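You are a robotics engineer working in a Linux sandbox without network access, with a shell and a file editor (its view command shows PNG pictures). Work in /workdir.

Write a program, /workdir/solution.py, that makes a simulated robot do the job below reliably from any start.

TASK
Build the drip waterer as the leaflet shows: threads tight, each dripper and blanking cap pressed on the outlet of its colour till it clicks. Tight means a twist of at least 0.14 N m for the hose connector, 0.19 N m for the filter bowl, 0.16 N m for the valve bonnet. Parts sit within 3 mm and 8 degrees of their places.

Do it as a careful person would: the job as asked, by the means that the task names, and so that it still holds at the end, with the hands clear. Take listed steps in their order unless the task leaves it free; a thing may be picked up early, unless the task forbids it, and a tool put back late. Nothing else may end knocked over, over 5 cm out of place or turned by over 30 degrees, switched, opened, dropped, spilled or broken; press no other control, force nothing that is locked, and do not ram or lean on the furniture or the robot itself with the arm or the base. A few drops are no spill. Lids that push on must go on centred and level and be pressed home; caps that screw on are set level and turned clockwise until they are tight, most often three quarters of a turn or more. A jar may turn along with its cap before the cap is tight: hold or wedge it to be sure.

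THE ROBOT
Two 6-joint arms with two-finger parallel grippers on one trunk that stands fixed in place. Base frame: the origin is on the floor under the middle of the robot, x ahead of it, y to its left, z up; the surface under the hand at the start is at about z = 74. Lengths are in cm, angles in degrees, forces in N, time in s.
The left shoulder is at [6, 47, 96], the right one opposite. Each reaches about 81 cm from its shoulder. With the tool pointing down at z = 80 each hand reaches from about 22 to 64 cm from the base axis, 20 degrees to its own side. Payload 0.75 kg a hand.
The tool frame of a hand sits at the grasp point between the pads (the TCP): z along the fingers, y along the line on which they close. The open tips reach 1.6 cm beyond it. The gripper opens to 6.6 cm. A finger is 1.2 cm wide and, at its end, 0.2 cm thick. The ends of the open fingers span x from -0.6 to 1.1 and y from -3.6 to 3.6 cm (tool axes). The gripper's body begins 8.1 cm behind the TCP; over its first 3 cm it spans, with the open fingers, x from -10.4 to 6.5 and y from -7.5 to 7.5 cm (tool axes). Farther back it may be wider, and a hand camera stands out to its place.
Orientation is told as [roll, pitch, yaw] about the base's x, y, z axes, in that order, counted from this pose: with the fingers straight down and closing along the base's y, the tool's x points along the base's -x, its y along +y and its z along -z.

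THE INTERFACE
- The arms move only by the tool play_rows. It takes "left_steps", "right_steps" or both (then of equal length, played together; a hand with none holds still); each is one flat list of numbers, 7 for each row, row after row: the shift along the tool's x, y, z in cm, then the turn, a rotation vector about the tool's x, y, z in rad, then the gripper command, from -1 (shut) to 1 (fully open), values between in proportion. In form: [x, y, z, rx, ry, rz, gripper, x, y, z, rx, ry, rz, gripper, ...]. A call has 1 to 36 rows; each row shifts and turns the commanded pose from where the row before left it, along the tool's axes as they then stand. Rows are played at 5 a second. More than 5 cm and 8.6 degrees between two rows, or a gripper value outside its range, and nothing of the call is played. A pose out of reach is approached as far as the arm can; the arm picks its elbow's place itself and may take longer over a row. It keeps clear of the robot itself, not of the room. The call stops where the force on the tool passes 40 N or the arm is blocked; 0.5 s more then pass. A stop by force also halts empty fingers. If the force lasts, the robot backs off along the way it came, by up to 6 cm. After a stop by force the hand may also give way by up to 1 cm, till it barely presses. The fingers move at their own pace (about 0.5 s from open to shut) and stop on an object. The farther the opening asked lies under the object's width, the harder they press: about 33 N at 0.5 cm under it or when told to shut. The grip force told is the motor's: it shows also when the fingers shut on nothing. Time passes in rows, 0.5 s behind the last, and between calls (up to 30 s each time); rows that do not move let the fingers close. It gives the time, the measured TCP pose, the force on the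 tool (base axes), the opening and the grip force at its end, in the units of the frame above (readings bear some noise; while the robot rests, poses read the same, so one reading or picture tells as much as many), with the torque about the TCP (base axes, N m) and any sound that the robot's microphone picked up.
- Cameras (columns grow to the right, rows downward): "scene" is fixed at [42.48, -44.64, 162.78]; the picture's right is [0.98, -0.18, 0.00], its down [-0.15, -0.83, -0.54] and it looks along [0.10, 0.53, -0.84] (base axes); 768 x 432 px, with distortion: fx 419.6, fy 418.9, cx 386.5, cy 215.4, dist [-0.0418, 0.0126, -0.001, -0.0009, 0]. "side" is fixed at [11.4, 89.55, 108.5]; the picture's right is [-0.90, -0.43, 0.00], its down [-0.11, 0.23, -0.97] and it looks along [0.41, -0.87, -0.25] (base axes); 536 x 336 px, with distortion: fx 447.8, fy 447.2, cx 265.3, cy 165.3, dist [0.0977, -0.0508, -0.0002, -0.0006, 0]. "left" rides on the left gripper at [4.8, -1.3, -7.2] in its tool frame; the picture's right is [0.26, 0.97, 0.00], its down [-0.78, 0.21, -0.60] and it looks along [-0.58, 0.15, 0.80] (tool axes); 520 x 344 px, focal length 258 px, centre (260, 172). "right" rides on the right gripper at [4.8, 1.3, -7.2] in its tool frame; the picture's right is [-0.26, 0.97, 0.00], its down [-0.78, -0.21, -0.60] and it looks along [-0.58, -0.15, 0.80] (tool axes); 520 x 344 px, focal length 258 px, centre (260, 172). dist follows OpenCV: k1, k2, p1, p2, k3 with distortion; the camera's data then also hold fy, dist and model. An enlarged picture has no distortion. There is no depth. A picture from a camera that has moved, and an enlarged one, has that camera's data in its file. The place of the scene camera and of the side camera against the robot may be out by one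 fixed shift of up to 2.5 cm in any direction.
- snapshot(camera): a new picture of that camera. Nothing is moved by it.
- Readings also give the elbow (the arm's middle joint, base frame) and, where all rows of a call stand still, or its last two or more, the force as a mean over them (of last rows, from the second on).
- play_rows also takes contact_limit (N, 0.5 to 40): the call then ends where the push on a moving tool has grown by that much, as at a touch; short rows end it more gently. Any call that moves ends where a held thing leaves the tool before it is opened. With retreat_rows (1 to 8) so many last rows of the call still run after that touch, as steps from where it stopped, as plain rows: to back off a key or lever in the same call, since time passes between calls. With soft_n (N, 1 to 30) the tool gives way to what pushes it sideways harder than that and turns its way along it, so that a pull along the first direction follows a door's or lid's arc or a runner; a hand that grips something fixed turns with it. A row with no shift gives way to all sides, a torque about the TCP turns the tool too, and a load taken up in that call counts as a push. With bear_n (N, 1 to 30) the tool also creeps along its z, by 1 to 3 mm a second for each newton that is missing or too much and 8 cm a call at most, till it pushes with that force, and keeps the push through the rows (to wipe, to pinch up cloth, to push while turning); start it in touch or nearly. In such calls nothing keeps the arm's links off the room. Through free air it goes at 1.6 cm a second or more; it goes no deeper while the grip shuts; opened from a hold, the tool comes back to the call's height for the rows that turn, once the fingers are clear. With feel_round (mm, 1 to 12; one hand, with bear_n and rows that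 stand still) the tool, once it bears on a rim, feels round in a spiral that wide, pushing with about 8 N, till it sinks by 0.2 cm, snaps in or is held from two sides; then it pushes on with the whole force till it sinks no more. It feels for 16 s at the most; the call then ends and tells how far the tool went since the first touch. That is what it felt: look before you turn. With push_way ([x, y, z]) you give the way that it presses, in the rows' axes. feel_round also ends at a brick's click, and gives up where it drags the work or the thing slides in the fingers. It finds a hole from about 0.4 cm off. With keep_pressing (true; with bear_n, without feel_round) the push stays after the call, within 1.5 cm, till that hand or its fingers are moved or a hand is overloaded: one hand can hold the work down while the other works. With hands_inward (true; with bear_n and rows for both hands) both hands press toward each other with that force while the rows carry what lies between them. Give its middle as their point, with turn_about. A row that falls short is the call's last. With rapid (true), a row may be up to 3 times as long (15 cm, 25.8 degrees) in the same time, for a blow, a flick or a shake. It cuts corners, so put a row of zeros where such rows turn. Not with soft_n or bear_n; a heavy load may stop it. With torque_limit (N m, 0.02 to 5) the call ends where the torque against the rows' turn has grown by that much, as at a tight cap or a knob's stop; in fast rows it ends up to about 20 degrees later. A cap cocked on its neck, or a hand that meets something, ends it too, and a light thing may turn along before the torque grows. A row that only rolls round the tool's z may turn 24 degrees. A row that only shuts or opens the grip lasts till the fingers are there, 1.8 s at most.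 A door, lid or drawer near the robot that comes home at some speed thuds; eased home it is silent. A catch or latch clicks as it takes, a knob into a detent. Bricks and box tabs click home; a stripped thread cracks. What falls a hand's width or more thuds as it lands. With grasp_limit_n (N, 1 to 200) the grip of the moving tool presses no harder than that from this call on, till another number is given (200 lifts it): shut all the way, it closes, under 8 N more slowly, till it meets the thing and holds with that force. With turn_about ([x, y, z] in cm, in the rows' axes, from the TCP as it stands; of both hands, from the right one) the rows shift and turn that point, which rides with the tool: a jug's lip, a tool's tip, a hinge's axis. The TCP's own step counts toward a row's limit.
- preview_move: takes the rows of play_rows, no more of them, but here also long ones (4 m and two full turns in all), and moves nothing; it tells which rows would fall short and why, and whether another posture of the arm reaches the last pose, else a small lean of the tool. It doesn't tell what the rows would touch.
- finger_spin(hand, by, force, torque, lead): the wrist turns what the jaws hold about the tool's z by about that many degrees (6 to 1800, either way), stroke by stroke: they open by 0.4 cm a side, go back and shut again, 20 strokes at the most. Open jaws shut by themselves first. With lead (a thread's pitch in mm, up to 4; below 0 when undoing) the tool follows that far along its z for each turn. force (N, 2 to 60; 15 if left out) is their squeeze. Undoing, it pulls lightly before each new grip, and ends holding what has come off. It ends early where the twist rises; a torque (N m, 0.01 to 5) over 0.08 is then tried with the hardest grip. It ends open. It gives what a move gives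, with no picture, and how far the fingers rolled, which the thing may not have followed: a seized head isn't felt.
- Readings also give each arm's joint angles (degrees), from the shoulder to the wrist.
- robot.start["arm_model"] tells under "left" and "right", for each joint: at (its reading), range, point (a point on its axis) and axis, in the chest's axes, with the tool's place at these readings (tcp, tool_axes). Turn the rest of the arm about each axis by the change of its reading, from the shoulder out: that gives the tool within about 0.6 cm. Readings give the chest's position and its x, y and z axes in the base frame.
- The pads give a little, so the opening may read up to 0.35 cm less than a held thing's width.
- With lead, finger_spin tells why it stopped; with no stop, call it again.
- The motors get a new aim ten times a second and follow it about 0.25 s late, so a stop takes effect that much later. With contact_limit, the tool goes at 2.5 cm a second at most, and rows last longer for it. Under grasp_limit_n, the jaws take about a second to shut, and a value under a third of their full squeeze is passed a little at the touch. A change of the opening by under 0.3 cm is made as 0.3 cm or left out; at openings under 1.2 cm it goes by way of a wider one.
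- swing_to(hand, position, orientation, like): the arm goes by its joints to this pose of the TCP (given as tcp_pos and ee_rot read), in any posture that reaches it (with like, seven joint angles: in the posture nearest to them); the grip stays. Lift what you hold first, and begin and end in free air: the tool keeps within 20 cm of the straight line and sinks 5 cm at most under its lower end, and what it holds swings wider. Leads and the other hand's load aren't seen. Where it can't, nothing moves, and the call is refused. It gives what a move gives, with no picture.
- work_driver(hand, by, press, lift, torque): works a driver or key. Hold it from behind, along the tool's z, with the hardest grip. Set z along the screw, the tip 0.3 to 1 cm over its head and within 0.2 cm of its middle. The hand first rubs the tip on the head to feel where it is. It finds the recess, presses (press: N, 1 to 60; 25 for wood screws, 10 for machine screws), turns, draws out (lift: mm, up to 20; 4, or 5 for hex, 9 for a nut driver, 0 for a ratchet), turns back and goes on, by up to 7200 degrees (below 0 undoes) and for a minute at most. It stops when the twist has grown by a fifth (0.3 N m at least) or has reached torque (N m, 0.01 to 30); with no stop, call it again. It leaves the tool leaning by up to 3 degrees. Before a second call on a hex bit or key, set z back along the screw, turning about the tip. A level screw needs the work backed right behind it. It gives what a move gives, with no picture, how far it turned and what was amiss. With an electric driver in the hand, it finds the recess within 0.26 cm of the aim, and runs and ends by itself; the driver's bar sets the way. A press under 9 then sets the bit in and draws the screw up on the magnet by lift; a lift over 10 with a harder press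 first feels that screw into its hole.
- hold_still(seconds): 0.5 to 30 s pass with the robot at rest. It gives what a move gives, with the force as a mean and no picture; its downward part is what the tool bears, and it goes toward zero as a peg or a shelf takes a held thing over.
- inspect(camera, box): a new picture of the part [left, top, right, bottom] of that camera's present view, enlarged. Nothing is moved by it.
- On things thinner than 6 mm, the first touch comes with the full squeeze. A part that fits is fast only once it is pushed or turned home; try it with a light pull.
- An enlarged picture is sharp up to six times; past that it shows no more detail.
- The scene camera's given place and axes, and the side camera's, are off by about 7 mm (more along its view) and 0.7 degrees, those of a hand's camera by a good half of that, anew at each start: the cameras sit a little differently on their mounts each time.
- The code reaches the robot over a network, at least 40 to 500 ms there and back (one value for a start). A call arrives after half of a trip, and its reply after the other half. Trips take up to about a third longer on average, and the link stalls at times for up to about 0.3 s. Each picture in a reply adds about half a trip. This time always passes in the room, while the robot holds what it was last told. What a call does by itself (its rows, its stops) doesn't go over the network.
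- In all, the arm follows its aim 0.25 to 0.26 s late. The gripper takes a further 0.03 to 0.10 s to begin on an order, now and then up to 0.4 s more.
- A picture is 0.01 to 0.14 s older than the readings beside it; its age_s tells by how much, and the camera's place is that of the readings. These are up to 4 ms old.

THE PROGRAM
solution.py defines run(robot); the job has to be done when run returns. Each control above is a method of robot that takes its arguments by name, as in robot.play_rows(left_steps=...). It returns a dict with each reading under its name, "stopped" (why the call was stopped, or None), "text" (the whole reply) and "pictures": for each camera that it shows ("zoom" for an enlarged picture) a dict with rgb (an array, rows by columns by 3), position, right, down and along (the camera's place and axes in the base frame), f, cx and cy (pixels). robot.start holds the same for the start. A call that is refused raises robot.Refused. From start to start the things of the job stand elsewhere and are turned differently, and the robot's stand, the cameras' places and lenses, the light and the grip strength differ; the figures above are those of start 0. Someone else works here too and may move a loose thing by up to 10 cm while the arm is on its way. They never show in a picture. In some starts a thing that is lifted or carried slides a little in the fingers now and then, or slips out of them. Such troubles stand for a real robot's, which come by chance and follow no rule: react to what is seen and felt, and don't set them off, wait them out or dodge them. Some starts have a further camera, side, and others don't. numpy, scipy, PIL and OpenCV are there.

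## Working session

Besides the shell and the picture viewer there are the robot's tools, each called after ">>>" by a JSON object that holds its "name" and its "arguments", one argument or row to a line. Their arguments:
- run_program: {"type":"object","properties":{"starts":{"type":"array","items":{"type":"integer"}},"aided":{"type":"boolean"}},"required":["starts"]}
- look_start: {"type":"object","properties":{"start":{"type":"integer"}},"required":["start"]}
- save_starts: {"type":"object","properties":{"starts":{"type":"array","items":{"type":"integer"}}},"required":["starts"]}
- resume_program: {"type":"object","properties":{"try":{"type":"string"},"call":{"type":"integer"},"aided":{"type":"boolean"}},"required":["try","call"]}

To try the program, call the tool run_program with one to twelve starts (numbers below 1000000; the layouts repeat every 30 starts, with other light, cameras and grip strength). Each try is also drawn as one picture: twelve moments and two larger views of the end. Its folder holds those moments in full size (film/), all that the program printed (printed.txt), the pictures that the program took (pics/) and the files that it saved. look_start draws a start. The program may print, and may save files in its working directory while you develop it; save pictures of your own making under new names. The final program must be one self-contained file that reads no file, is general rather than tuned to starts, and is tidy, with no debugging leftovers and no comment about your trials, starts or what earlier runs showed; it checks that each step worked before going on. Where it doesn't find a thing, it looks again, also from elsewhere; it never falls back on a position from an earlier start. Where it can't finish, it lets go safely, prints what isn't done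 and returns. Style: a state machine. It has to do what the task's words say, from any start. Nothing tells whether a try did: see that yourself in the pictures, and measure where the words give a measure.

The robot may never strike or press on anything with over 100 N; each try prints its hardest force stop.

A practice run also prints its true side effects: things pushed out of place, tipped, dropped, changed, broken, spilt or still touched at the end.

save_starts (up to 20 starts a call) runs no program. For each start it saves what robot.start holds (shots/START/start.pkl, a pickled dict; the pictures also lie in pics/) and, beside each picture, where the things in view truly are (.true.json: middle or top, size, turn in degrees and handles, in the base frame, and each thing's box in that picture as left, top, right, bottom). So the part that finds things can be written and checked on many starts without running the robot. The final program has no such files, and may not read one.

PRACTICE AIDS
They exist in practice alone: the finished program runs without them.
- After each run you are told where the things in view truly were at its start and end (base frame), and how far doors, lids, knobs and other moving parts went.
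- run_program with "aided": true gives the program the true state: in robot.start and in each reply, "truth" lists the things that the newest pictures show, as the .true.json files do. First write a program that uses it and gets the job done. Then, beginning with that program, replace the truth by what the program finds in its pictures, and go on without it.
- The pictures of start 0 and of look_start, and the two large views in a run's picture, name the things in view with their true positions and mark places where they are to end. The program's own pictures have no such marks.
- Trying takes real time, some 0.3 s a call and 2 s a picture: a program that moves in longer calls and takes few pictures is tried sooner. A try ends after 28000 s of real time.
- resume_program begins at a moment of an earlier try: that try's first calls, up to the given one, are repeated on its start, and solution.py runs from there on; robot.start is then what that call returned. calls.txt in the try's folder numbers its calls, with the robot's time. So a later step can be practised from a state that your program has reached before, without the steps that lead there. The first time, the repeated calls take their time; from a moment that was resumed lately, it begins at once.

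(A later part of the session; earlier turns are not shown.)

```bash
cd /workdir && cat src/c_manifold.py src/d_parts.py
```

```text
# ---------------------------------------------------------------- the manifold
# Its frame: origin under the middle of the plate, x from the tap to the outlets, z up.

PLATE = np.array([[-17.5, -6.25, 0.25], [17.5, 6.25, 1.78]])
BLOCK = np.array([[2.4, -5.6, 0.0], [16.8, 5.6, 5.8]])
PIPE = np.array([[-15.0, -1.3, 0.0], [3.0, 1.3, 5.1]])
SEAT_Z, NECK_Z, POST_RADIUS = 5.8, 7.0, 0.4
PORTS = {"tap": (-14.8, 1.7, 1.0), "filter": (-8.0, 2.6, 1.87), "valve": (-1.2, 1.85, 1.28)}
OUTLETS = [(x, y) for y in (2.6, -2.6) for x in (5.0, 9.6, 14.2)]
RING_RADIUS, RING_WIDTH = 1.495, 0.43

# Printed words (middle x, middle y, z, letter height), and the straight strokes of their letters.
WORDS = [("TAP", -14.8, -4.686, 1.83, 0.849), ("FILTER", -8.0, -4.686, 1.83, 0.849),
         ("VALVE", -1.2, -4.686, 1.83, 0.849), ("FERN", 5.0, 0.353, 5.83, 0.587),
         ("SHUT", 9.6, 0.353, 5.83, 0.587), ("BASIL", 14.2, 0.353, 5.83, 0.584),
         ("SHUT", 5.0, -4.847, 5.83, 0.587), ("POTHOS", 9.6, -4.847, 5.83, 0.55),
         ("CACTUS", 14.2, -4.847, 5.83, 0.55)]
STEM = (0.2, 0.1, 0.2, 0.9)
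LETTERS = {
    "A": (1.050, [(0.19, 0.15, 0.40, 0.75), (0.86, 0.15, 0.65, 0.75)]),
    "B": (1.050, [STEM, (0.35, 0.08, 0.65, 0.08), (0.35, 0.92, 0.6, 0.92)]),
    "C": (1.050, [(0.165, 0.35, 0.165, 0.65)]),
    "E": (0.969, [STEM, (0.4, 0.08, 0.85, 0.08), (0.4, 0.92, 0.82, 0.92)]),
    "F": (0.888, [STEM, (0.4, 0.92, 0.77, 0.92)]),
    "H": (1.050, [STEM, (0.85, 0.1, 0.85, 0.9), (0.38, 0.51, 0.67, 0.51)]),
    "I": (0.404, [STEM]),
    "L": (0.888, [STEM, (0.4, 0.08, 0.77, 0.08)]),
    "N": (1.050, [(0.19, 0.1, 0.19, 0.55), (0.86, 0.45, 0.86, 0.9)]),
    "O": (1.131, [(0.165, 0.35, 0.165, 0.65), (0.965, 0.35, 0.965, 0.65)]),
    "P": (0.969, [STEM, (0.35, 0.92, 0.6, 0.92)]),
    "R": (1.050, [STEM, (0.35, 0.92, 0.65, 0.92)]),
    "S": (0.969, []),
    "T": (0.888, [(0.444, 0.1, 0.444, 0.75), (0.08, 0.92, 0.8, 0.92)]),
    "U": (1.050, [(0.19, 0.35, 0.19, 0.9), (0.85, 0.35, 0.85, 0.9)]),
    "V": (0.969, [(0.16, 0.85, 0.35, 0.33), (0.81, 0.85, 0.62, 0.33)]),
}
KERNED = ("TA", "LT", "VA", "LV")


def printed_lines():
    """Points, tangents and widths of the bright lines printed on the manifold."""
    points, tangents, widths = [], [], []
    for word, x, y, z, height in WORDS:
        pen, strokes = 0.0, []
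        for i, letter in enumerate(word):
            advance, shape = LETTERS[letter]
            strokes += [np.add(stroke, (pen, 0, pen, 0)) for stroke in shape]
            pen += advance - (0.108 if word[i:i + 2] in KERNED else 0)
        for stroke in strokes:
            a, b = (np.append((end - (pen / 2, 0.5)) * height + (x, y), z) for end in (stroke[:2], stroke[2:]))
            count = int(np.ceil(norm(b - a) / 0.22))
            for t in (np.arange(count) + 0.5) / count:
                points.append(a + t * (b - a))
                tangents.append(unit(b - a))
                widths.append(0.2 * height)
    for x, y in OUTLETS:
        for way in circle(28):
            points.append(way * RING_RADIUS + (x, y, 5.83))
            tangents.append(np.cross(UP, way))
            widths.append(RING_WIDTH)
    return np.array(points), np.array(tangents), np.array(widths)


def plate_border():
    """Points on the plate's border at table height, with their outward directions."""
    points, outward = [], []
    for axis in (0, 1):
        for sign in (-1, 1):
            for t in np.arange(PLATE[0, 1 - axis] + 0.6, PLATE[1, 1 - axis] - 0.5, 0.7):
                point, way = np.zeros(3), np.zeros(3)
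                point[axis], point[1 - axis], way[axis] = sign * PLATE[1, axis], t, sign
                points.append(point)
                outward.append(way)
    return np.array(points), np.array(outward)


LINE_POINTS, LINE_TANGENTS, LINE_WIDTHS = printed_lines()
BORDER_POINTS, BORDER_OUTWARD = plate_border()
BODY_CYLINDERS = ([((x, 0), radius, SEAT_Z) for x, radius, _ in PORTS.values()]
                  + [((x, 0), radius, NECK_Z) for x, _, radius in PORTS.values()]
                  + [(outlet, POST_RADIUS, NECK_Z) for outlet in OUTLETS])


def unblocked(points, eye, mounted):
    """Which points the eye sees past the manifold's body and the (centre, radius, top) cylinders on it."""
    blocked = hits_box(points, eye, *BLOCK) | hits_box(points, eye, *PIPE)
    for centre, radius, top in BODY_CYLINDERS + list(mounted):
        blocked |= hits_cylinder(points, eye, centre, radius + 0.15, top)
    return ~blocked


def plate_outline(eye, mounted):
    """The visible outline of the plate: its lower edge on the sides that face the eye, else its upper edge."""
    sight = unit(eye - BORDER_POINTS)
    facing = (sight * BORDER_OUTWARD).sum(1)
    side_on = np.sqrt(facing ** 2 + sight[:, 2] ** 2)
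    bevel = 0.2
    levels = np.where(facing > 0, PLATE[0, 2] + bevel, PLATE[1, 2] - bevel)
    points = BORDER_POINTS - bevel * BORDER_OUTWARD + levels[:, None] * UP
    points = points + bevel * (sight[:, 2:] * BORDER_OUTWARD - facing[:, None] * UP) / side_on[:, None]
    keep = unblocked(points, eye, mounted) & unblocked(points + 0.5 * BORDER_OUTWARD, eye, mounted)
    return points[keep], BORDER_OUTWARD[keep]


def search_manifold(picture, guess, covariance, mounted):
    """Coarse manifold poses in the camera's frame: an annealed random search about the guess."""
    eye = inverse(guess)[:3, 3]
    bright = LINE_POINTS[unblocked(LINE_POINTS, eye, mounted)][::2]
    border, outward = plate_outline(eye, mounted)
    points = apply(guess, np.vstack([bright, border - 0.45 * outward, border + 0.45 * outward]))
    cuts = np.cumsum([len(bright), len(border)])
    scale = picture.f / norm(eye)
    size = int(0.9 * scale) | 1
    ground = cv2.morphologyEx(picture.value, cv2.MORPH_OPEN, np.ones((size, size), np.uint8))
    level = 0.5 * np.percentile(picture.value[picture.hidden == 0], 90)
    dark = np.clip((level - ground) / (0.3 * level) + 0.5, 0, 1).astype(np.float32)
    lines = (np.clip((picture.value - ground) / (0.8 * level) - 0.2, 0, 1) * dark).astype(np.float32)
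    shown = (picture.hidden == 0).astype(np.float32)
    random = np.random.default_rng(0)
    root = np.linalg.cholesky(covariance)
    draws = random.normal(size=(2500, 6)) * 1.2
    draws[0] = 0
    for stage, blur in enumerate((0.7, 0.6, 0.5, 0.4, 0.3, 0.25, 0.2, 0.15, 0.12, 0.1)):
        maps = [np.pad(cv2.GaussianBlur(m * shown, (0, 0), blur * scale), 1) for m in (lines, dark - 0.5)]
        steps = draws @ root.T
        moved = np.einsum("kij,nj->kni", Rotation.from_rotvec(steps[:, 3:]).as_matrix(), points) + steps[:, None, :3]
        on_lines, inside, outside = np.split(picture.project(moved) + 1, cuts, axis=1)
        scores = 3 * sample(maps[0], on_lines).sum(1) - 0.5 * (draws ** 2).sum(1)
        if len(border):
            scores += sample(maps[1], inside).sum(1) - sample(maps[1], outside).sum(1)
        elite = draws[np.argsort(-scores)[:40]]
        spread = np.cov(elite.T) * 0.4 + np.eye(6) * (0.1 * blur) ** 2
        draws = np.vstack([elite, np.repeat(elite, 15, 0) + random.multivariate_normal(np.zeros(6), spread, 600)])
    return step_pose(root @ elite[0]) @ guess


def manifold_marks(picture, pose, mounted, reach):
    """Finds the printed lines and the plate's outline within reach (cm) of where the pose puts them.

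    Gives the model points, the image normals, the pixels found, their weights, which of them are
    printed lines, and the number of line points that should have shown."""
    eye = inverse(pose)[:3, 3]
    free = unblocked(LINE_POINTS, eye, mounted)
    border, outward = plate_outline(eye, mounted)
    model = np.vstack([LINE_POINTS[free], border])
    across = np.vstack([np.cross(LINE_TANGENTS[free], UP), outward]) @ pose[:3, :3].T
    widths = np.concatenate([LINE_WIDTHS[free], np.full(len(border), 0.2)])
    is_line = np.arange(len(model)) < free.sum()
    points = apply(pose, model)
    pixels = picture.project(points)
    normals = image_normals(picture, points, np.cross(pose[:3, 2], across))
    per_cm = ((picture.project(points + 0.01 * across) - pixels) * normals).sum(1) * 100
    normals, per_cm = normals * np.sign(per_cm)[:, None], np.abs(per_cm)
    flank = np.maximum(widths * per_cm, 1.6)
    keep = (picture.shows(pixels + normals * flank[:, None]) & picture.shows(pixels - normals * flank[:, None])
            & (points[:, 2] > 3) & (widths * per_cm > 0.9))
    model, pixels, normals, per_cm, flank, is_line = (a[keep] for a in (model, pixels, normals, per_cm, flank, is_line))
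    if not len(model):
        return model, normals, pixels, per_cm, is_line, 0
    offsets = np.linspace(-1, 1, 21)
    span = np.maximum(reach * per_cm, 1.5)

    def profile(shift):
        distance = offsets * span[:, None] + (shift * flank)[:, None]
        return sample(picture.value, pixels[:, None] + distance[..., None] * normals[:, None])

    left, right = profile(-1), profile(1)
    middle = (profile(-0.4) + profile(0) + profile(0.4)) / 3
    scores = np.where(is_line[:, None], middle - (left + right) / 2, (profile(0.5) - profile(-0.5)))
    place, height, inner = peak(scores, offsets)
    best = np.arange(len(model)), scores.argmax(axis=1)
    clear = np.where(is_line, (middle - np.maximum(left, right))[best] > 0.3 * height, left[best] < 0.6 * right[best])
    good = inner & clear & (height > 12)
    weights = np.where(is_line, 1.0, 0.3) / (0.3 + 0.012 * per_cm) ** 2
    found = pixels + (place * span)[:, None] * normals
    return model[good], normals[good], found[good], weights[good], is_line[good], int(is_line.sum())


def fit_manifold(pictures, guess, covariance, mounted=(), start=None):
    """The manifold's pose in the camera's frame, its information matrix and the share of lines found."""
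    pose = guess if start is None else start
    prior = np.linalg.inv(covariance)
    information, matched, expected = np.zeros((6, 6)), 0, 0
    for reach in (0.35, 0.25, 0.15, 0.1, 0.1):
        marks = [manifold_marks(picture, pose, mounted, reach) for picture in pictures]
        for _ in range(3):
            information, pull, matched = np.zeros((6, 6)), np.zeros(6), 0
            for picture, (model, normals, found, weights, is_line, _) in zip(pictures, marks):
                points = apply(pose, model)
                miss = ((found - picture.project(points)) * normals).sum(1)
                rows = normal_rows(picture, points, normals)
                tolerance = 0.25 * reach * picture.f / points[:, 2] + 0.15
                robust = weights / (1 + (miss / tolerance) ** 2) ** 2
                information += rows.T @ (rows * robust[:, None])
                pull += rows.T @ (miss * robust)
                matched += int((is_line & (np.abs(miss) < 1.5 * tolerance)).sum())
            pull -= prior @ pose_step(pose @ inverse(guess))
            pose = step_pose(np.linalg.solve(information + prior, pull)) @ pose
        expected = sum(mark[5] for mark in marks)
    return pose, information, matched, expected




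def spot_manifold(picture):
    """The middle and the long way of the dark oblong on the table, or None where the picture shows none."""
    xs, ys = np.arange(20, 95, 0.5), np.arange(-35, 60, 0.5)
    grid = np.stack(np.meshgrid(xs, ys, [TABLE + 3], indexing="ij"), -1)[:, :, 0]
    pixels = picture.project(apply(inverse(picture.pose), grid))
    shown, value = picture.shows(pixels), sample(picture.value, pixels)
    dark = np.where(value < 0.5 * np.percentile(value[shown], 75), 1.0, -1.0) * shown
    near = np.stack(np.meshgrid(*[np.arange(-23, 23.1, 0.5)] * 2, [0], indexing="ij"), -1)[:, :, 0]
    best, place = 0.0, None
    for yaw in np.arange(-180, 0, 4) * DEG:
        beyond = (np.abs(near @ rot_z(yaw)) - PLATE[1])[..., :2].max(-1)
        scores = cv2.filter2D(dark, -1, (beyond < 0) - 1.0 * ((beyond > 1) & (beyond < 4)), borderType=0)
        i, j = np.unravel_index(scores.argmax(), scores.shape)
        if scores[i, j] > max(best, 0.8 * (beyond < 0).sum()):
            best, place = scores[i, j], (xs[i], ys[j], yaw)
    return place


def ring_colours(picture, pose, mounted):
    """The colours that the picture shows on each outlet's ring."""
    eye, colours = inverse(pose)[:3, 3], []
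    for outlet in OUTLETS:
        points = circle(24) * RING_RADIUS + (*outlet, SEAT_Z)
        pixels = picture.project(apply(pose, points))
        colours.append(sample(picture.colour, pixels[None])[0][picture.shows(pixels) & unblocked(points, eye, mounted)])
    return colours

# ---------------------------------------------------------------- the parts
# A part's frame: origin in the middle of its foot, z along its axis.

class Kind:
    """A kind of part: a stack of (radius, top, colour) cylinders, and how it is gripped."""

    def __init__(self, name, stack, bore, tips, squeeze):
        self.name, self.bore, self.tips, self.squeeze = name, bore, tips, squeeze
        self.radii = np.array([layer[0] for layer in stack])
        self.levels = np.array([0.0] + [layer[1] for layer in stack])
        self.colours = [layer[2] for layer in stack]
        self.radius, self.height = self.radii.max(), self.levels[-1]

    def layers(self):
        return zip(self.radii, self.levels[:-1], self.levels[1:], self.colours)

    def hull(self):
        return np.vstack([circle(12) * radius + level * UP for radius, *levels, _ in self.layers() for level in levels])

    def hides(self, points, eye):
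        """Whether the part stands between each point and the eye."""
        way = eye - points
        rise = np.where(np.abs(way[:, 2]) < 1e-6, 1e-6, way[:, 2])
        nearest = -(points[:, :2] * way[:, :2]).sum(1) / np.maximum((way[:, :2] ** 2).sum(1), 1e-9)
        hidden = np.zeros(len(points), bool)
        for radius, low, high, _ in self.layers():
            ends = np.clip(np.sort([(low + 0.01 - points[:, 2]) / rise, (high - 0.01 - points[:, 2]) / rise], 0), 0, 1)
            closest = points[:, :2] + np.clip(nearest, *ends)[:, None] * way[:, :2]
            hidden |= (ends[1] > ends[0]) & (np.linalg.norm(closest, axis=1) < radius - 0.01)
        return hidden

    def edges(self, eye, spacing=0.16):
        """Points and tangents on the rims, colour borders and flanks that the eye sees."""
        rims = [(self.radii[0], 0.0), (self.radii[-1], self.height)]
        rims += [(self.bore, self.height)] if self.bore else []
        rims += [(max(self.radii[k - 1:k + 1]), self.levels[k]) for k in range(1, len(self.radii))]
        points, tangents = [], []
        for radius, level in rims:
            ways = circle(int(2 * np.pi * radius / spacing))
            points.append(ways * radius + level * UP)
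            tangents.append(np.cross(UP, ways))
        for radius, low, high, _ in self.layers():
            if norm(eye[:2]) > 1.5 * radius:
                levels = np.arange(low + spacing, high - spacing / 2, spacing)[:, None]
                for side in (-1, 1):
                    angle = heading(eye) + side * np.arccos(radius / norm(eye[:2]))
                    points.append(radius * rot_z(angle)[:, 0] + levels * UP)
                    tangents.append(np.tile(UP, (len(levels), 1)))
        points, tangents = np.vstack(points), np.vstack(tangents)
        seen = ~self.hides(points, eye)
        return points[seen], tangents[seen]


SCREEN = Kind("filter screen", [(1.37, 0.57, "white"), (1.34, 2.3, "slate"), (1.37, 2.87, "white"),
                                (1.34, 4.63, "slate"), (1.4, 5.2, "white")], 1.15, 2.8, 14)
BOWL = Kind("filter bowl", [(2.39, 5.98, "teal"), (2.22, 6.2, "teal")], 0, 3.4, 25)
PISTON = Kind("valve piston", [(0.87, 0.37, "brass"), (0.92, 0.67, "black"), (0.9, 2.39, "brass"),
                               (0.4, 3.28, "brass"), (0.31, 3.4, "brass")], 0, 1.45, 16)
SPRING = Kind("valve spring", [(0.73, 1.9, "steel")], 0.55, 0.7, 8)
BONNET = Kind("valve bonnet", [(1.79, 4.9, "grey"), (1.61, 5.1, "grey")], 0, 3.2, 25)
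CONNECTOR = Kind("hose connector", [(1.62, 1.7, "orange"), (1.45, 1.9, "orange"), (0.79, 2.7, "orange"),
                                    (0.98, 2.9, "orange"), (0.79, 3.62, "orange"), (0.88, 3.82, "black"),
                                    (0.8, 4.18, "orange"), (0.72, 4.3, "orange")], 0.43, 0.6, 25)
DRIPPERS = {colour: Kind(colour + " dripper", [(1.18, 1.8, colour), (1.0, 2.0, colour), (0.3, 2.95, colour),
                                               (0.2, 3.1, colour)], 0, 0.65, 200)
            for colour in ("red", "green", "yellow", "blue")}
CAP = Kind("blanking cap", [(0.93, 1.6, "white"), (0.74, 1.8, "white")], 0, 0.55, 200)
LEFT_KINDS = [SCREEN, BOWL, PISTON, SPRING, BONNET, CONNECTOR]
RIGHT_KINDS = [*DRIPPERS.values(), CAP]


def visible_edges(picture, kind, pose):
    """The edges of a part (its pose in the camera's frame) that the picture can show."""
    points, tangents = kind.edges(inverse(pose)[:3, 3])
    keep = picture.sees(apply(pose, points))
    return points[keep], tangents[keep]


def edge_field(picture, pose, kind, margin):
    """Thin edges about a part as doubled-angle vectors, with the corner of that cut-out."""
    middle = apply(pose, kind.height / 2 * UP)
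    half = (np.hypot(kind.radius, kind.height / 2) + margin) * picture.f / max(middle[2], 3) * 1.3
    low = np.clip(picture.project(middle) - half, 0, picture.size - 8).astype(int)
    high = np.clip(picture.project(middle) + half, low + 8, picture.size).astype(int)
    scale = picture.f / max(middle[2], 3)
    tones = cv2.GaussianBlur(picture.tones[low[1]:high[1], low[0]:high[0]], (0, 0), max(0.4, 0.025 * scale))
    dx, dy = (cv2.Sobel(tones, cv2.CV_32F, *order, scale=0.125) for order in ((1, 0), (0, 1)))
    field = np.dstack([(dx * dx - dy * dy).sum(2), 2 * (dx * dy).sum(2)])
    energy = np.linalg.norm(field, axis=2)
    around = cv2.dilate(energy, np.ones((max(3, int(0.1 * scale) | 1),) * 2, np.uint8))
    return field / (around + (80 / max(scale, 20)) ** 2)[..., None], low, scale


def search_part(picture, kind, guess, modes):
    """Coarse weights of the modes (steps of one standard deviation in the part's frame) that fit the picture."""
    points, tangents = visible_edges(picture, kind, guess)
    if len(points) < 10:
        return np.zeros(len(modes))
    spread = np.linalg.norm(modes[:, :3], axis=1).max()
    field, corner, scale = edge_field(picture, guess, kind, 3 * spread)
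    random = np.random.default_rng(0)
    draws = random.normal(size=(1200, len(modes))) * 1.2
    draws[0] = 0
    for blur in np.geomspace(np.clip(0.35 * spread, 0.06, 0.2), 0.035, 5):
        soft = np.pad(cv2.GaussianBlur(field, (0, 0), max(blur * scale, 0.5)) * (blur / 0.035) ** 0.7,
                      ((1, 1), (1, 1), (0, 0)))
        steps = draws @ modes
        turns = guess[:3, :3] @ Rotation.from_rotvec(steps[:, 3:]).as_matrix()
        moved = points @ turns.transpose(0, 2, 1) + apply(guess, steps[:, :3])[:, None]
        pixels = picture.project(moved)
        along = unit(picture.project(moved + 0.01 * tangents @ turns.transpose(0, 2, 1)) - pixels)
        found = sample(soft, pixels - corner + 1)
        match = found[..., 0] * (along[..., 1] ** 2 - along[..., 0] ** 2) - 2 * found[..., 1] * along.prod(-1)
        elite = draws[np.argsort(0.5 * (draws ** 2).sum(1) - 60 * match.mean(1))[:25]]
        scatter = 0.3 * np.cov(elite.T) + np.diag((0.4 * blur / np.abs(modes * (1, 1, 1, 2, 2, 2)).max(1)).clip(0, 0.3) ** 2)
        draws = np.vstack([elite, np.repeat(elite, 12, 0) + random.multivariate_normal(0 * elite[0], scatter, 300)])
    return elite[0]


def part_marks(picture, kind, pose, reach):
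    """The part's edge points, their image normals and how far (cm) the picture's edges lie off them."""
    model, tangents = visible_edges(picture, kind, pose)
    if len(model) < 10:
        return np.zeros((0, 3)), np.zeros((0, 2)), np.zeros((0, 2)), np.zeros(0, bool)
    points = apply(pose, model)
    pixels, normals = picture.project(points), image_normals(picture, points, tangents @ pose[:3, :3].T)
    scale = picture.f / points[:, 2]
    offsets, span, flank = np.linspace(-1, 1, 15), np.maximum(reach * scale, 1.6), np.maximum(0.03 * scale, 0.8)
    places = pixels[:, None] + (offsets * span[:, None])[..., None] * normals[:, None]
    across, along = (normals * flank[:, None])[:, None], (normals[:, ::-1] * (-1, 1) * 0.05 * scale[:, None])[:, None]
    step = sum(sample(picture.tones, places + k * along + across) - sample(picture.tones, places + k * along - across)
               for k in (-1, 0, 1)) / 3
    place, height, inner = peak(np.linalg.norm(step, axis=2) * (1 - 0.3 * offsets ** 2), offsets)
    return model, normals, pixels + (place * span)[:, None] * normals, inner & (height > 4)


def fit_part(picture, kind, guess, modes):
    """The part's pose in the camera's frame, and the share of its edges that the picture bears out."""
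    weights, support = search_part(picture, kind, guess, modes), 0.0
    for reach in (0.12, 0.09, 0.07, 0.06):
        model, normals, found, good = part_marks(picture, kind, guess @ step_pose(weights @ modes), reach)
        if not len(model):
            return guess, 0.0
        for _ in range(3):
            pose = guess @ step_pose(weights @ modes)
            points = apply(pose, model)
            scale = picture.f / points[:, 2]
            miss = ((found - picture.project(points)) * normals).sum(1) / scale
            by_shift = normal_rows(picture, points, normals)[:, :3] / scale[:, None] @ pose[:3, :3]
            rows = np.hstack([by_shift, np.cross(model, by_shift)]) @ modes.T
            tolerance = np.maximum(0.45 * reach, 0.6 / scale)
            trust = good / (1 + (miss / tolerance) ** 2) ** 2 / (2 * tolerance) ** 2
            weights = weights + np.linalg.solve(rows.T @ (rows * trust[:, None]) + np.eye(len(modes)),
                                                rows.T @ (miss * trust) - weights)
            support = float(np.mean(good & (np.abs(miss) < 1.3 * tolerance)))
    return guess @ step_pose(weights @ modes), support
```

```bash
cd /workdir && cat src/e_arm.py
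```

```text
# ---------------------------------------------------------------- the arms

UPPER_ARM, FOREARM, HAND = np.array([5.955, 0.0, 30.0]), 30.0, 19.98
JOINT_LOW = np.array([-165, -95, 30, -100, 20, -168]) * DEG
JOINT_HIGH = np.array([165, 67.5, 165, 100, 120, 168]) * DEG
FULL_OPENING, FULL_SQUEEZE = 6.6, 200
TRAVEL_Z, COMB_PITCH = TABLE + 19, 0.11
STIFFNESS = np.array([250, 500, 330, 120, 160, 60]) / DEG
BACK_OFF = np.array([0.6, -2.8, -1.5, 0.8, 1.8, 1.0]) * DEG
# Corners of a finger in the tool's frame; y counts outward from its pad.
FINGER = np.array([(0.4, 0, 1.6), (-0.4, 0, 1.6), (0.4, 0.25, 1.6), (1.6, 0, -2.5), (1.6, 2.6, -2.5),
                   (-1, 0, -4), (-1, 4, -4), (1.5, 0, -5.5), (1.5, 4, -5.5)])


def chain(shoulder, q):
    """The tool's pose, and a point and the axis of each joint."""
    r1 = rot_z(q[0])
    r2 = r1 @ rot_y(q[1])
    r3 = r2 @ rot_y(q[2])
    r4 = r3 @ rot_z(q[3])
    r5 = r4 @ rot_y(q[4])
    elbow = shoulder + r2 @ UPPER_ARM
    wrist = elbow + FOREARM * r3[:, 2]
    return (frame(r5 @ rot_z(q[5]), wrist + HAND * r5[:, 2]),
            np.array([shoulder, shoulder, elbow, wrist, wrist, wrist]),
            np.array([r1[:, 2], r1[:, 1], r1[:, 1], r3[:, 2], r4[:, 1], r5[:, 2]]))


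def forward(shoulder, q):
    return chain(shoulder, q)[0]


def rows_between(shoulder, path):
    """The tool's shift and turn from each set of joint angles to the next."""
    poses = [forward(shoulder, q) for q in path]
    return np.array([pose_step(inverse(a) @ b) for a, b in zip(poses, poses[1:])])


def backward(shoulder, pose):
    """The elbow-up joint angles for a tool pose; the arm is stretched where it falls short."""
    wrist = pose[:3, 3] - HAND * pose[:3, 2] - shoulder
    upper, crook = norm(UPPER_ARM), np.arctan2(UPPER_ARM[0], UPPER_ARM[2])
    bend = np.arccos(np.clip((wrist @ wrist - upper ** 2 - FOREARM ** 2) / (2 * upper * FOREARM), -1, 1))
    lean = np.arctan2(norm(wrist[:2]), wrist[2]) - np.arctan2(FOREARM * np.sin(bend), upper + FOREARM * np.cos(bend))
    m = (rot_z(heading(wrist)) @ rot_y(lean + bend)).T @ pose[:3, :3]
    return np.array([heading(wrist), lean - crook, bend + crook, np.arctan2(m[1, 2], m[0, 2]),
                     np.arccos(np.clip(m[2, 2], -1, 1)), np.arctan2(m[2, 1], -m[2, 0])])


def tool_pose(position, yaw, tilt=0.0, spin=0.0):
    """Fingers down, leaning by tilt so that they point toward yaw, then spun about their axis."""
    return frame(rot_z(yaw) @ rot_y(-tilt) @ rot_z(spin) @ TOOL_DOWN, position)


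def usual_lag(q, way):
    """How far friction and weight keep the joints behind their aims after a move that way."""
    load = 5.4 * np.sin(q[1] + 0.2) + 4.1 * np.sin(q[1] + q[2])
    rising = np.array([0.17, 1.3 - 0.18 * load, 0.5, 0.1, 0.25, 0.25])
    falling = np.array([-0.17, -0.2 - 0.26 * load, -0.5, -0.1, -0.35, -0.25])
    return np.where(way > 0, rising, falling) * DEG


def deflection(shoulder, q, force):
    """How far the joints' aims have to lead for the tool to exert the force."""
    pose, points, axes = chain(shoulder, q)
    return np.cross(axes, pose[:3, 3] - points) @ force / STIFFNESS


class Dropped(Exception):
    """The held thing has left the fingers."""


class Obstructed(Exception):
    """A move was stopped by force, or fell short."""


class Arm:
    """One arm.  Its poses are true ones: the readings corrected by the joint offsets found for it."""

    def __init__(self, robot, side):
        start = robot.start
        self.robot, self.side = robot, side
        self.sign = 1 if side == "left" else -1
        self.shoulder = np.array(start["chest position"]) + start["arm_model"][side]["point"][1]
        self.base, self.offsets, self.mount = self.shoulder, np.zeros(6), np.eye(4)
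        self.opening, self.squeeze, self.snapped = FULL_OPENING, FULL_SQUEEZE, False
        self.update(start)
        self.camera_place = inverse(self.reading) @ Picture(start["pictures"][side]).pose
        self.resume(0.75 * DEG)

    def update(self, reply):
        angles = Rotation.from_euler("xyz", reply[self.side + "_ee_rot"], degrees=True)
        self.reading = frame(angles.as_matrix() @ TOOL_DOWN, reply[self.side + "_tcp_pos"])
        self.joints = backward(self.shoulder, self.reading)
        self.width = reply[self.side + "_grip_width"]
        self.force = np.array(reply[self.side + "_force"])
        self.twist = reply[self.side + "_ft_torque"][2]
        self.reply = reply

    @property
    def pose(self):
        return forward(self.base, self.joints + self.offsets)

    @property
    def camera(self):
        """The hand camera's pose in the tool's frame."""
        return self.camera_place @ self.mount

    def joints_for(self, pose):
        return backward(self.base, pose) - self.offsets

    def reaches(self, pose):
        q = self.joints_for(pose)
        return bool(np.all((q > JOINT_LOW) & (q < JOINT_HIGH)))

    def bearing(self, position):
        return heading(np.asarray(position)[:2] - self.shoulder[:2])

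    def raised(self, pose, level):
        """The pose lifted to the level, and drawn in as far as the arm needs to reach it there."""
        pose = shifted(pose, max(level - pose[2, 3], 0) * UP)
        inward = unit((self.shoulder - pose[:3, 3]) * (1, 1, 0))
        for _ in range(80):
            if self.joints_for(pose)[2] > JOINT_LOW[2]:
                break
            pose = shifted(pose, 0.25 * inward)
        return pose

    def column(self, pose):
        """Joint angles from the pose up to the height of travel."""
        levels = np.linspace(pose[2, 3], max(TRAVEL_Z, pose[2, 3]), int(max(TRAVEL_Z - pose[2, 3], 0) / 1.7) + 2)
        return [self.joints_for(self.raised(pose, level)) for level in levels]

    def play(self, aims, **options):
        """Plays one row for each set of joint aims; tells whether it got through without meeting a given limit."""
        grip = 2 * self.opening / FULL_OPENING - 1
        for first in range(0, len(aims), 36):
            path = [self.aim] + list(aims[first:first + 36])
            rows = np.ravel([[*step, grip] for step in rows_between(self.shoulder, path)]).tolist()
            self.update(self.robot.play_rows(**{self.side + "_steps": rows}, grasp_limit_n=self.squeeze, **options))
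            self.snapped |= "snap" in self.reply["text"] or "click" in self.reply["text"]
            stop = self.reply["stopped"] or ("out of reach" if "out of reach" in self.reply["text"] else None)
            if stop:
                self.resume()
                if "torque grew" in stop:
                    return False
                raise (Dropped if "left the tool" in stop else Obstructed)(stop)
            self.aim, self.lag = path[-1], path[-1] - self.joints
        return True

    def resume(self, sag=0.0):
        """Takes up the aim again after the robot has ended or steered a move by itself."""
        self.aim = self.joints - (0, sag, 0, 0, 0, 0)
        self.lag, self.way = self.aim - self.joints, np.zeros(6)

    def follow(self, path):
        """Moves through the joint angles of the path, with the aims leading by the joints' friction."""
        lag, last, way, aims = self.aim - self.joints, self.joints, self.way.copy(), []
        ahead = list(path[1:]) + [path[-1]]
        for q, following in zip(path, ahead):
            change = following - last
            turned = (np.abs(change) > 0.25 * DEG) & (np.sign(change) != way)
            way = np.where(turned, np.sign(change), way)
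            lag = np.where(turned, usual_lag(q, way), lag + usual_lag(q, way) - usual_lag(last, way))
            aims.append(q + lag)
            last = q
        self.way = way
        self.play(self.divided(aims))

    def divided(self, aims):
        """The aims, with more put between those that lie too far apart for one row."""
        rows, last = [], self.aim
        for aim in aims:
            for count in itertools.count(1):
                between = [last + (aim - last) * k / count for k in range(count + 1)]
                steps = rows_between(self.shoulder, between)
                if np.all(np.linalg.norm(steps.reshape(-1, 2, 3), axis=2) < (4.6, 8.2 * DEG)):
                    break
            rows += between[1:]
            last = aim
        return rows

    def swing(self, goal):
        """Moves joint by joint to the pose, easing in and out, and no lower than both ends."""
        change, floor = self.joints_for(goal) - self.joints, min(goal[2, 3], self.pose[2, 3])
        rows = max(norm(goal[:3, 3] - self.pose[:3, 3]) / 3.0, np.abs(change / (1, 1, 1, 1, 1, 1.3)).max() / (5.5 * DEG))
        shares = np.linspace(0, 1, int(rows) + 3)[1:]
        path = [self.joints + share * change for share in 0.5 * shares + 0.25 * (1 - np.cos(np.pi * shares))]
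        poses = [forward(self.base, q + self.offsets) for q in path]
        self.way = np.zeros(6)
        self.follow([q if pose[2, 3] > floor - 1 else self.joints_for(self.raised(pose, floor - 1))
                     for q, pose in zip(path, poses)])
        doubt = self.joints + usual_lag(self.joints, change) - self.aim
        self.aim = self.aim + np.where(np.abs(change) > 4 * DEG, doubt - np.clip(doubt, -0.3 * DEG, 0.3 * DEG), 0)

    def rise(self):
        if self.pose[2, 3] < TRAVEL_Z - 2:
            self.follow(self.column(self.pose)[1:])

    def travel(self, goal):
        """Moves to the pose over everything that stands on the table."""
        self.rise()
        self.swing(self.raised(goal, TRAVEL_Z))
        if goal[2, 3] < TRAVEL_Z:
            self.follow(self.column(goal)[-2::-1])

    def park(self):
        self.travel(tool_pose((25, 37 * self.sign, 108), 0))

    def slide(self, *goals):
        """Moves along straight lines through the poses."""
        start, poses = self.pose, []
        for goal in goals:
            shift, twist = goal[:3, 3] - start[:3, 3], turn_vector(goal[:3, :3] @ start[:3, :3].T)
            count = int(max(norm(shift) / 1.5, norm(twist) / (5 * DEG))) + 1
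            poses += [frame(turn(twist * k / count) @ start[:3, :3], start[:3, 3] + shift * k / count)
                      for k in range(1, count + 1)]
            start = goal
        self.follow([self.joints_for(pose) for pose in poses])

    def lift(self, height):
        self.way = np.zeros(6)
        self.slide(self.raised(self.pose, self.pose[2, 3] + height))

    def unload(self):
        """Stops pushing on whatever the tool touches."""
        self.ease(self.joints + (usual_lag(self.joints, 1) + usual_lag(self.joints, -1)) / 2)

    def miss(self, goal, point):
        """The shift and turn (base axes) that a point of the tool still lacks."""
        pose = self.pose
        return np.concatenate([apply(goal, point) - apply(pose, point), turn_vector(goal[:3, :3] @ pose[:3, :3].T)])

    def push(self, shift, step=0.3, roll=0.0, roll_step=20 * DEG, **options):
        """Shifts the aim along a straight line, as it stands: friction and contact forces stay as they are."""
        pose, count = self.pose, int(max(norm(shift) / step, abs(roll) / roll_step)) + 1
        lag = self.aim - self.joints
        aims = [self.joints_for(shifted(pose, np.multiply(shift, k / count))) + lag for k in range(1, count + 1)]
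        return self.play([aim + (0, 0, 0, 0, 0, roll * (k + 1) / count) for k, aim in enumerate(aims)], **options)

    def sink_to(self, level):
        """Lowers the tool till it stands at the level."""
        self.push((level - self.pose[2, 3] + 0.1) * UP, 0.45)
        for _ in range(3):
            if self.pose[2, 3] > level + 0.08:
                self.push(max(level - self.pose[2, 3], -0.25) * UP)

    def bear(self, force):
        """Adds to the force that the tool exerts on what it touches."""
        self.ease(self.aim + deflection(self.shoulder, self.joints, np.asarray(force, float)))

    def ease(self, aim):
        self.play(self.divided([self.aim + (aim - self.aim) * k / 3 for k in (1, 2, 3)]))

    def drag(self, shift):
        """Pulls what the fingers hold across the table."""
        start, way = self.pose[:3, 3], unit(shift)
        self.unload()
        self.bear(12 * way + 14 * UP)
        for _ in range(int(norm(shift)) + 6):
            gone = self.pose[:3, 3] - start
            if gone @ way > norm(shift) - 0.3:
                break
            astray = gone - (gone @ way) * way
            self.push(min(1.8, norm(shift) - gone @ way) * way - np.clip(0.6 * astray, -0.7, 0.7), 0.5)
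        self.unload()

    def settle(self, goal, point=(0, 0, 0), across=0.05, height=0.2, tries=8):
        """Brings a point of the tool to where the goal puts it, coming from above each time.

        The joints stick and slip, so each try backs off and comes in from the same side."""
        limits = np.array([across, across, height, 0.6 * DEG, 0.6 * DEG, 2 * DEG])
        target, self.way = self.joints_for(goal), -np.sign(BACK_OFF)
        lag = usual_lag(target, self.way)
        for attempt in range(tries):
            self.play(self.divided([target + lag + share * BACK_OFF for share in (1, 1, 0.7, 0.45, 0.25, 0.1, 0, 0, 0)]))
            miss = self.miss(goal, point) / limits
            if max(norm(miss[:2]), abs(miss[2]), norm(miss[3:5]) / 1.5) < 1 + 0.15 * attempt:
                break
            lag = lag + np.clip(target - self.joints, -DEG, DEG) * (1.0, 0.7, 0.5)[min(attempt, 2)]

    def comb(self, point, level, width):
        """Rests a point lightly on what is under it, and combs outward till it sinks below the level.

        The wrist does the sweeping, as it has the least friction."""
        pose, pivots, axes = chain(self.base, self.joints + self.offsets)
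        place, used = apply(pose, point), np.eye(6)[[1, 3, 4]]
        rates, out = used @ np.cross(axes, place - pivots), unit((place - self.shoulder) * (1, 1, 0))
        outward, sideways = np.linalg.solve(rates.T, np.transpose([out, np.cross(UP, out)])).T @ used
        start = self.aim + used[0] * (level - 0.25 - place[2]) / rates[0, 2]
        self.ease(start)
        for sweep in range(int(2 * width / COMB_PITCH) + 1):
            if apply(self.pose, point)[2] > level:
                self.play([start + outward * COMB_PITCH * (sweep + t) + sideways * (width + 0.08) * np.sin(2 * np.pi * t)
                           for t in np.arange(1, 11) / 10])
        return apply(self.pose, point)[2] < level

    def set_fingers(self, opening, squeeze=None):
        self.opening = float(np.clip(opening, 0, FULL_OPENING))
        self.squeeze = squeeze or self.squeeze
        self.play([self.aim] * 2)

    def photograph(self, box=None):
        """A picture of the hand's camera, or of a part of its view, with the fingers masked."""
        self.play([self.aim])
        if box is None:
            reply, name = self.robot.snapshot(camera=self.side), self.side
        else:
            reply, name = self.robot.inspect(camera=self.side, box=[int(edge) for edge in box]), "zoom"
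        picture = Picture(reply["pictures"][name])
        self.reading = picture.pose @ inverse(self.camera_place)
        self.joints = backward(self.shoulder, self.reading)
        picture.pose = self.pose @ self.camera
        for side in (-1, 1):
            corners = (FINGER + (0, self.width / 2, 0)) * (1, side, 1)
            picture.hide(apply(inverse(self.camera), corners), 0.02)
        return picture
```

```bash
cd /workdir && cat src/f_calibration.py src/g_planning.py
```

```text
# ---------------------------------------------------------------- calibration

OFFSET_SPREAD = np.array([1.0, 0.5, 0.6, 2.5, 2.2, 2.2]) * DEG
MOUNT_SPREAD = np.array([0.35, 0.35, 0.35, 0.35 * DEG, 0.35 * DEG, 0.35 * DEG])
BASE_SPREAD = np.array([0.5, 0.5, 0.5])
ARM_SCATTER = np.array([0.02, 0.02, 0.02, 0.0006, 0.0006, 0.0006])


class Calibration:
    """Joint offsets, camera mounts and the manifold's place, fitted to all views of the manifold.

    The unknowns are fifteen for each arm, then x, y and yaw for each place the manifold has had."""

    def __init__(self, arms):
        self.arms, self.views = list(arms), []
        self.spread = np.tile(np.concatenate([OFFSET_SPREAD, MOUNT_SPREAD, BASE_SPREAD]), len(arms))
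        self.prior = np.zeros(len(self.spread))
        self.values, self.covariance = self.prior.copy(), np.diag(self.spread ** 2)

    @property
    def manifold(self):
        return on_table(*self.values[-3:])

    def relocate(self, pose, shift, yaw):
        """Begins a new place of the manifold, known to the given shift and yaw."""
        place, spread = [pose[0, 3], pose[1, 3], heading(pose[:, 0])], np.array([shift, shift, yaw])
        self.prior, self.values = np.append(self.prior, place), np.append(self.values, place)
        self.spread = np.append(self.spread, spread)
        self.covariance = np.pad(self.covariance, (0, 3))
        self.covariance[-3:, -3:] = np.diag(spread ** 2)

    def predicted(self, values, arm, joints, end):
        own = values[15 * self.arms.index(arm):][:15]
        camera = forward(arm.shoulder + own[12:], joints + own[:6]) @ arm.camera_place @ step_pose(own[6:12])
        return inverse(camera) @ on_table(*values[end - 3:end])

    def linearised(self, arm, joints, end):
        """The manifold's expected pose in the camera's frame and how it moves with the unknowns."""
        pose = self.predicted(self.values, arm, joints, end)
        rows, first = np.zeros((6, len(self.values))), 15 * self.arms.index(arm)
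        for k in [*range(first, first + 15), *range(end - 3, end)]:
            values = self.values.copy()
            values[k] += 1e-5
            rows[:, k] = pose_step(self.predicted(values, arm, joints, end) @ inverse(pose)) / 1e-5
        return pose, rows

    def expect(self, arm):
        pose, rows = self.linearised(arm, arm.joints, len(self.values))
        return pose, rows @ self.covariance @ rows.T + np.diag((2 * ARM_SCATTER) ** 2)

    def add(self, arm, pose, information):
        """Adds a measured pose of the manifold in the arm's camera and fits the unknowns anew."""
        weight = np.linalg.inv(np.linalg.inv(information + 1e-6 * np.eye(6)) + np.diag(ARM_SCATTER ** 2))
        self.views.append((arm, arm.joints.copy(), len(self.values), pose, weight))
        for robust in (0, 1):
            total, pull = np.diag(self.spread ** -2.0), (self.prior - self.values) / self.spread ** 2
            for owner, joints, end, seen, weight in self.views:
                expected, rows = self.linearised(owner, joints, end)
                miss = pose_step(seen @ inverse(expected))
                weight = weight / (1 + robust * (miss @ weight @ miss) / 30)
                total += rows.T @ weight @ rows
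                pull += rows.T @ weight @ miss
            self.covariance = np.linalg.inv(total)
            self.values = self.values + self.covariance @ pull
        for k, owner in enumerate(self.arms):
            own = self.values[15 * k:][:15]
            owner.offsets, owner.mount, owner.base = own[:6], step_pose(own[6:12]), owner.shoulder + own[12:]


# ---------------------------------------------------------------- planning

TIP = 1.6
TILTS = np.array([0, 8, 14, 20, 26, 32, 38, 44, 50]) * DEG
SCREWING_REACH, OUTLET_REACH = 56.0, 66.5
FRICTION_CENTRE, FRICTION_RADIUS = np.array([1.5, 0.0, 0.0]), 16.0


class Loose:
    """A part on the table."""

    def __init__(self, kind, pose, score):
        self.kind, self.pose, self.score, self.moved = kind, pose, score, False

    @property
    def middle(self):
        return apply(self.pose, self.kind.height / 2 * UP)


class Room:
    """What stands on the table: the manifold, the (kind, seat) pairs mounted on it and the loose parts."""

    def __init__(self):
        self.manifold, self.mounted, self.loose = None, [], []

    def enter(self, seen, count):
        """Takes in a part that was seen, of whose kind there are so many."""
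        same = [part for part in self.loose if part.kind is seen.kind]
        nearest = min(same, key=lambda part: norm(part.middle - seen.middle), default=None)
        if nearest is not None and norm(nearest.middle - seen.middle) < 1.9:
            nearest.pose, nearest.score = seen.pose, seen.score
        elif len(same) < count:
            self.loose.append(seen)
        elif same:
            self.loose[self.loose.index(nearest)] = seen

    def mounted_cylinders(self):
        return [(seat[:2], radius, seat[2] + top) for kind, seat in self.mounted for radius, _, top, _ in kind.layers()]

    def clearance(self, points, without=None):
        """The least distance of the points from everything; heights count threefold, as they are known best."""
        local = apply(inverse(self.manifold), points)
        gaps = [(np.linalg.norm(local[:, :2] - centre, axis=1) - radius, local[:, 2] - top)
                for centre, radius, top in BODY_CYLINDERS + self.mounted_cylinders()]
        gaps += [(np.maximum(low - local, local - high)[:, :2].max(1), local[:, 2] - high[2])
                 for low, high in (PLATE, BLOCK, PIPE)]
        for part in self.loose:
            if part is not without:
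                for centre in apply(part.pose, np.outer((0.15, 0.5, 0.85), UP) * part.kind.height):
                    gaps.append((np.linalg.norm(points[:, :2] - centre[:2], axis=1) - part.kind.radius - 0.3,
                                 points[:, 2] - 2 * part.middle[2] + TABLE))
        return min(3 * local[:, 2].min(), *(np.maximum(beside, 3 * above).min() for beside, above in gaps))


@functools.lru_cache
def gripper_points(opening):
    """Points on the fingers, the camera and the body of the gripper."""
    points = [(x, y, -7.0) for x in (3, 5, 6.5) for y in np.linspace(-3, 3, 5)]
    points += [(x, y, -8.1) for x in np.linspace(-10.4, 6.5, 12) for y in np.linspace(-7.5, 7.5, 11)]
    for rise in (0, 0.3, 0.7, 1.2, 1.8, 2.4, 3, 3.7, 4.5, 5.3, 6.2, 7.2, 8.4):
        half, thickness = min(0.55 + 0.37 * rise, 2.7), min(0.2 + 0.42 * rise, 2.6)
        points += [(x, side * (opening / 2 + y), TIP - rise) for side in (-1, 1) for y in (0, thickness)
                   for x in np.linspace(-half, half, 3 + int(rise / 2))]
    return np.array(points)


def grip_on(tips, tilt):
    """The tool's pose in the frame of an upright cylinder, with the lowest corner of its tips at that height."""
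    inset = 0.4 + 0.5 * np.sin(tilt)
    return tool_pose((0, 0, tips + inset * np.cos(tilt) + 0.5 * np.sin(tilt)), 0, tilt) @ frame(None, (inset - TIP) * UP)


def stance(arm, room, foot, grip, opening, lift=4.0, without=None, yaws=None):
    """The best way to have the tool at a part's foot with this grip: its cost and the part's frame."""
    bearing, best = arm.bearing(foot), (np.inf, None)
    for yaw in bearing + np.arange(-150, 151, 10) * DEG if yaws is None else yaws:
        place = frame(rot_z(yaw), foot)
        pose = place @ grip
        joints = [arm.joints_for(shifted(pose, z * UP)) for z in (0, lift)]
        spare = min(np.min(joints - JOINT_LOW), np.min(JOINT_HIGH - joints))
        cost = abs(wrap(yaw - bearing)) + 3 * max(0.0, 1 - spare / (10 * DEG)) ** 2 + 0.5 * abs(joints[0][3])
        if spare < 0 or cost > best[0] or not arm.reaches(arm.raised(pose, TRAVEL_Z)):
            continue
        points = apply(pose, gripper_points(round(opening, 1)))
        gap = room.clearance(points, without)
        toward_leaflet = np.max(points[:, 0] - max(foot[0], 62) - 0.45 * (points[:, 2] - TABLE))
        cost += 6 * max(0.0, 1.3 - gap) ** 2 + max(0.0, toward_leaflet - 1)
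        if gap > 0.3 and cost < best[0]:
            best = cost, place
    return best


def plan_transfer(arm, room, part, target, lift):
    """The cost, the grip and the frame for taking a part so that it can be set down at the target."""
    best, width = (np.inf, None, None), 2 * part.kind.radius
    for tilt in TILTS:
        grip, cost = grip_on(part.kind.tips, tilt), 6 * tilt
        if cost < best[0]:
            taking, place = stance(arm, room, part.pose[:3, 3], grip, width + 1.4, 5.0, part)
            if cost + taking < best[0]:
                cost += taking + stance(arm, room, target, grip, width + 0.7, lift, part)[0]
                best = min(best, (cost, grip, place), key=lambda plan: plan[0])
    return best


def plate_distance(manifold, points):
    local = apply(inverse(manifold), points)
    return np.linalg.norm(np.maximum(np.abs(local[..., :2]) - PLATE[1, :2], 0), axis=-1)


def free_spots(arm, room, part, sweep=()):
    """Places on the table within easy reach where a part has room, the best first."""
    spots = np.array([(x, y, TABLE) for x in np.arange(35, 62, 2.0) for y in np.arange(-50, 63, 2.0)])
    reach = np.linalg.norm(spots[:, :2] - arm.shoulder[:2], axis=1)
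    room_left = np.min([plate_distance(pose, spots) - 1.5 for pose in [room.manifold, *sweep]]
                       + [np.linalg.norm(spots[:, :2] - other.middle[:2], axis=1) - other.kind.radius
                          for other in room.loose if other is not part], axis=0) - part.kind.radius
    costs = 0.1 * np.linalg.norm(spots - part.middle, axis=1) + np.maximum(6 - room_left, 0) + 0.15 * np.abs(reach - 50)
    usable = (reach > 36) & (reach < 55) & (room_left > 2)
    return spots[usable][np.argsort(costs[usable])][:12]


def reach_lacking(manifold, arms, seats):
    """By how much the arms fall short of working on these seats with the manifold at this place."""
    lacks = [31 - apply(manifold, PLATE[1] * [(1, 1, 0), (1, -1, 0), (-1, 1, 0), (-1, -1, 0)])[:, 0].min()]
    for seat in seats:
        arm, reach = (arms[1], OUTLET_REACH) if seat[0] > 0 else (arms[0], SCREWING_REACH)
        lacks.append(norm((apply(manifold, seat) - arm.shoulder)[:2]) - reach)
    return max(lacks)


def dragged(manifold, handle, way, length):
    """The manifold's poses, cm by cm, as it is pulled by the handle."""
    poses = [manifold]
    for _ in range(length):
        lever = poses[-1][:3, :3] @ (handle - FRICTION_CENTRE)
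        swivel = rot_z(np.cross(lever, way)[2] / (FRICTION_RADIUS ** 2 + lever @ lever)) @ poses[-1][:3, :3]
        poses.append(frame(swivel, apply(poses[-1], handle) + way - swivel @ handle))
    return poses


def in_the_way(room, sweep):
    """The loose parts that the manifold would touch, or leave without room for the fingers."""
    return [part for part in room.loose if min(
        min(plate_distance(pose, part.middle) for pose in sweep) - 1.2 * min(1, norm(sweep[-1][:3, 3] - sweep[0][:3, 3]) / 4),
        plate_distance(sweep[-1], part.middle) - 1.5) < part.kind.radius
        and plate_distance(sweep[0], part.middle) > min(plate_distance(pose, part.middle) for pose in sweep) + 0.2]


def plan_pull(arms, room, seats):
    """How to pull the manifold into reach: arm, tool pose, opening, shift and the poses it goes through."""
    taken = [tuple(seat[:2]) for kind, seat in room.mounted if kind not in (SCREEN, PISTON, SPRING)]
    handles = [((x, 0), radius, (4.3, 5.25)) for x, radius, _ in PORTS.values()]
    handles += [(outlet, POST_RADIUS, (6.05,)) for outlet in OUTLETS]
    options = []
    for (centre, radius, levels), angle in itertools.product(handles, np.arange(0, 360, 10) * DEG):
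        if centre not in taken:
            handle, way = np.array([*centre, 0.0]), rot_z(angle)[:, 0]
            sweep = dragged(room.manifold, handle, way, 20)
            lacks = [max(reach_lacking(pose, arms, seats), 0) + 0.05 * k for k, pose in enumerate(sweep)]
            sweep = sweep[:max(int(np.argmin(lacks)), 1) + 1]
            cost = 4 * min(lacks) + 2 * len(in_the_way(room, sweep)) + (8 if radius < 1 else 0)
            options.append((cost, handle, radius, levels, angle, sweep))
    best = (np.inf, None)
    for cost, handle, radius, levels, angle, sweep in sorted(options, key=lambda option: option[0])[:40]:
        shift, opening = apply(sweep[-1], handle) - apply(sweep[0], handle), min(2 * radius + 1.6, FULL_OPENING)
        yaws = [angle + side * np.pi / 2 + slant * DEG for side in (-1, 1) for slant in (-20, -10, 0, 10, 20)]
        for arm, tips, tilt in itertools.product(arms, levels, TILTS):
            total = cost + 3 * tilt + (tips == 5.25)
            if total < best[0]:
                grip = grip_on(tips, tilt)
                taking, place = stance(arm, room, apply(room.manifold, handle), grip, opening, yaws=yaws)
                if total + 0.5 * taking < best[0] and arm.reaches(shifted(place @ grip, shift)):
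                    best = total + 0.5 * taking, (arm, place @ grip, opening, shift, sweep)
    return best[1]


def plan_strokes(arm, room, foot, kind):
    """The longest run of the last joint in which the upright fingers can turn a part on its neck."""
    grip, runs = grip_on(kind.tips, 0), [[]]
    upright = frame(rot_z(arm.bearing(foot)), foot) @ grip
    for roll in np.arange(-160, 161, 4) * DEG:
        pose = upright @ frame(rot_z(roll - arm.joints_for(upright)[5]))
        if room.clearance(apply(pose, gripper_points(round(2 * kind.radius + 0.6, 1)))) > 0.25:
            runs[-1].append((roll, pose))
        else:
            runs.append([])
    run = max(runs, key=len)
    return (run[0][1], run[0][0], run[-1][0]) if len(run) > 5 and arm.reaches(run[0][1]) else None


def viewpoint(arm, target, distance, tilt=0.0, yaw=0.0, spin=0.0):
    """A pose from which the hand's camera has the target in the free upper part of its picture."""
    for lean in np.arange(tilt, 45 * DEG, 4 * DEG):
        axes = tool_pose((0, 0, 0), arm.bearing(target) + yaw * arm.sign, lean, spin * arm.sign)[:3, :3]
        sight = axes @ unit((-0.3, 0.08 * arm.sign, 0.95))
        position = target - axes @ arm.camera[:3, 3] - distance * sight
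        position = position - sight * max(0.0, (TABLE + 15 - position[2]) / max(-sight[2], 0.3))
        pose = frame(axes, position)
        if arm.reaches(pose) and arm.reaches(arm.raised(pose, TRAVEL_Z)) and position[0] < 58:
            return pose
    return None


def overlook(arm, pose):
    """A pose well above a grip, with the same turn, from which the camera sees the place of that grip."""
    sight = pose[:3, :3] @ unit((-0.3, 0.08 * arm.sign, 0.95))
    camera = pose[:3, :3] @ arm.camera[:3, 3]
    above = shifted(pose, -camera - sight * (12 + camera[2]) / max(-sight[2], 0.45))
    above[2, 3] = pose[2, 3] + 12
    return arm.raised(above, 0) if arm.reaches(arm.raised(above, 0)) else arm.raised(pose, pose[2, 3] + 12)
```

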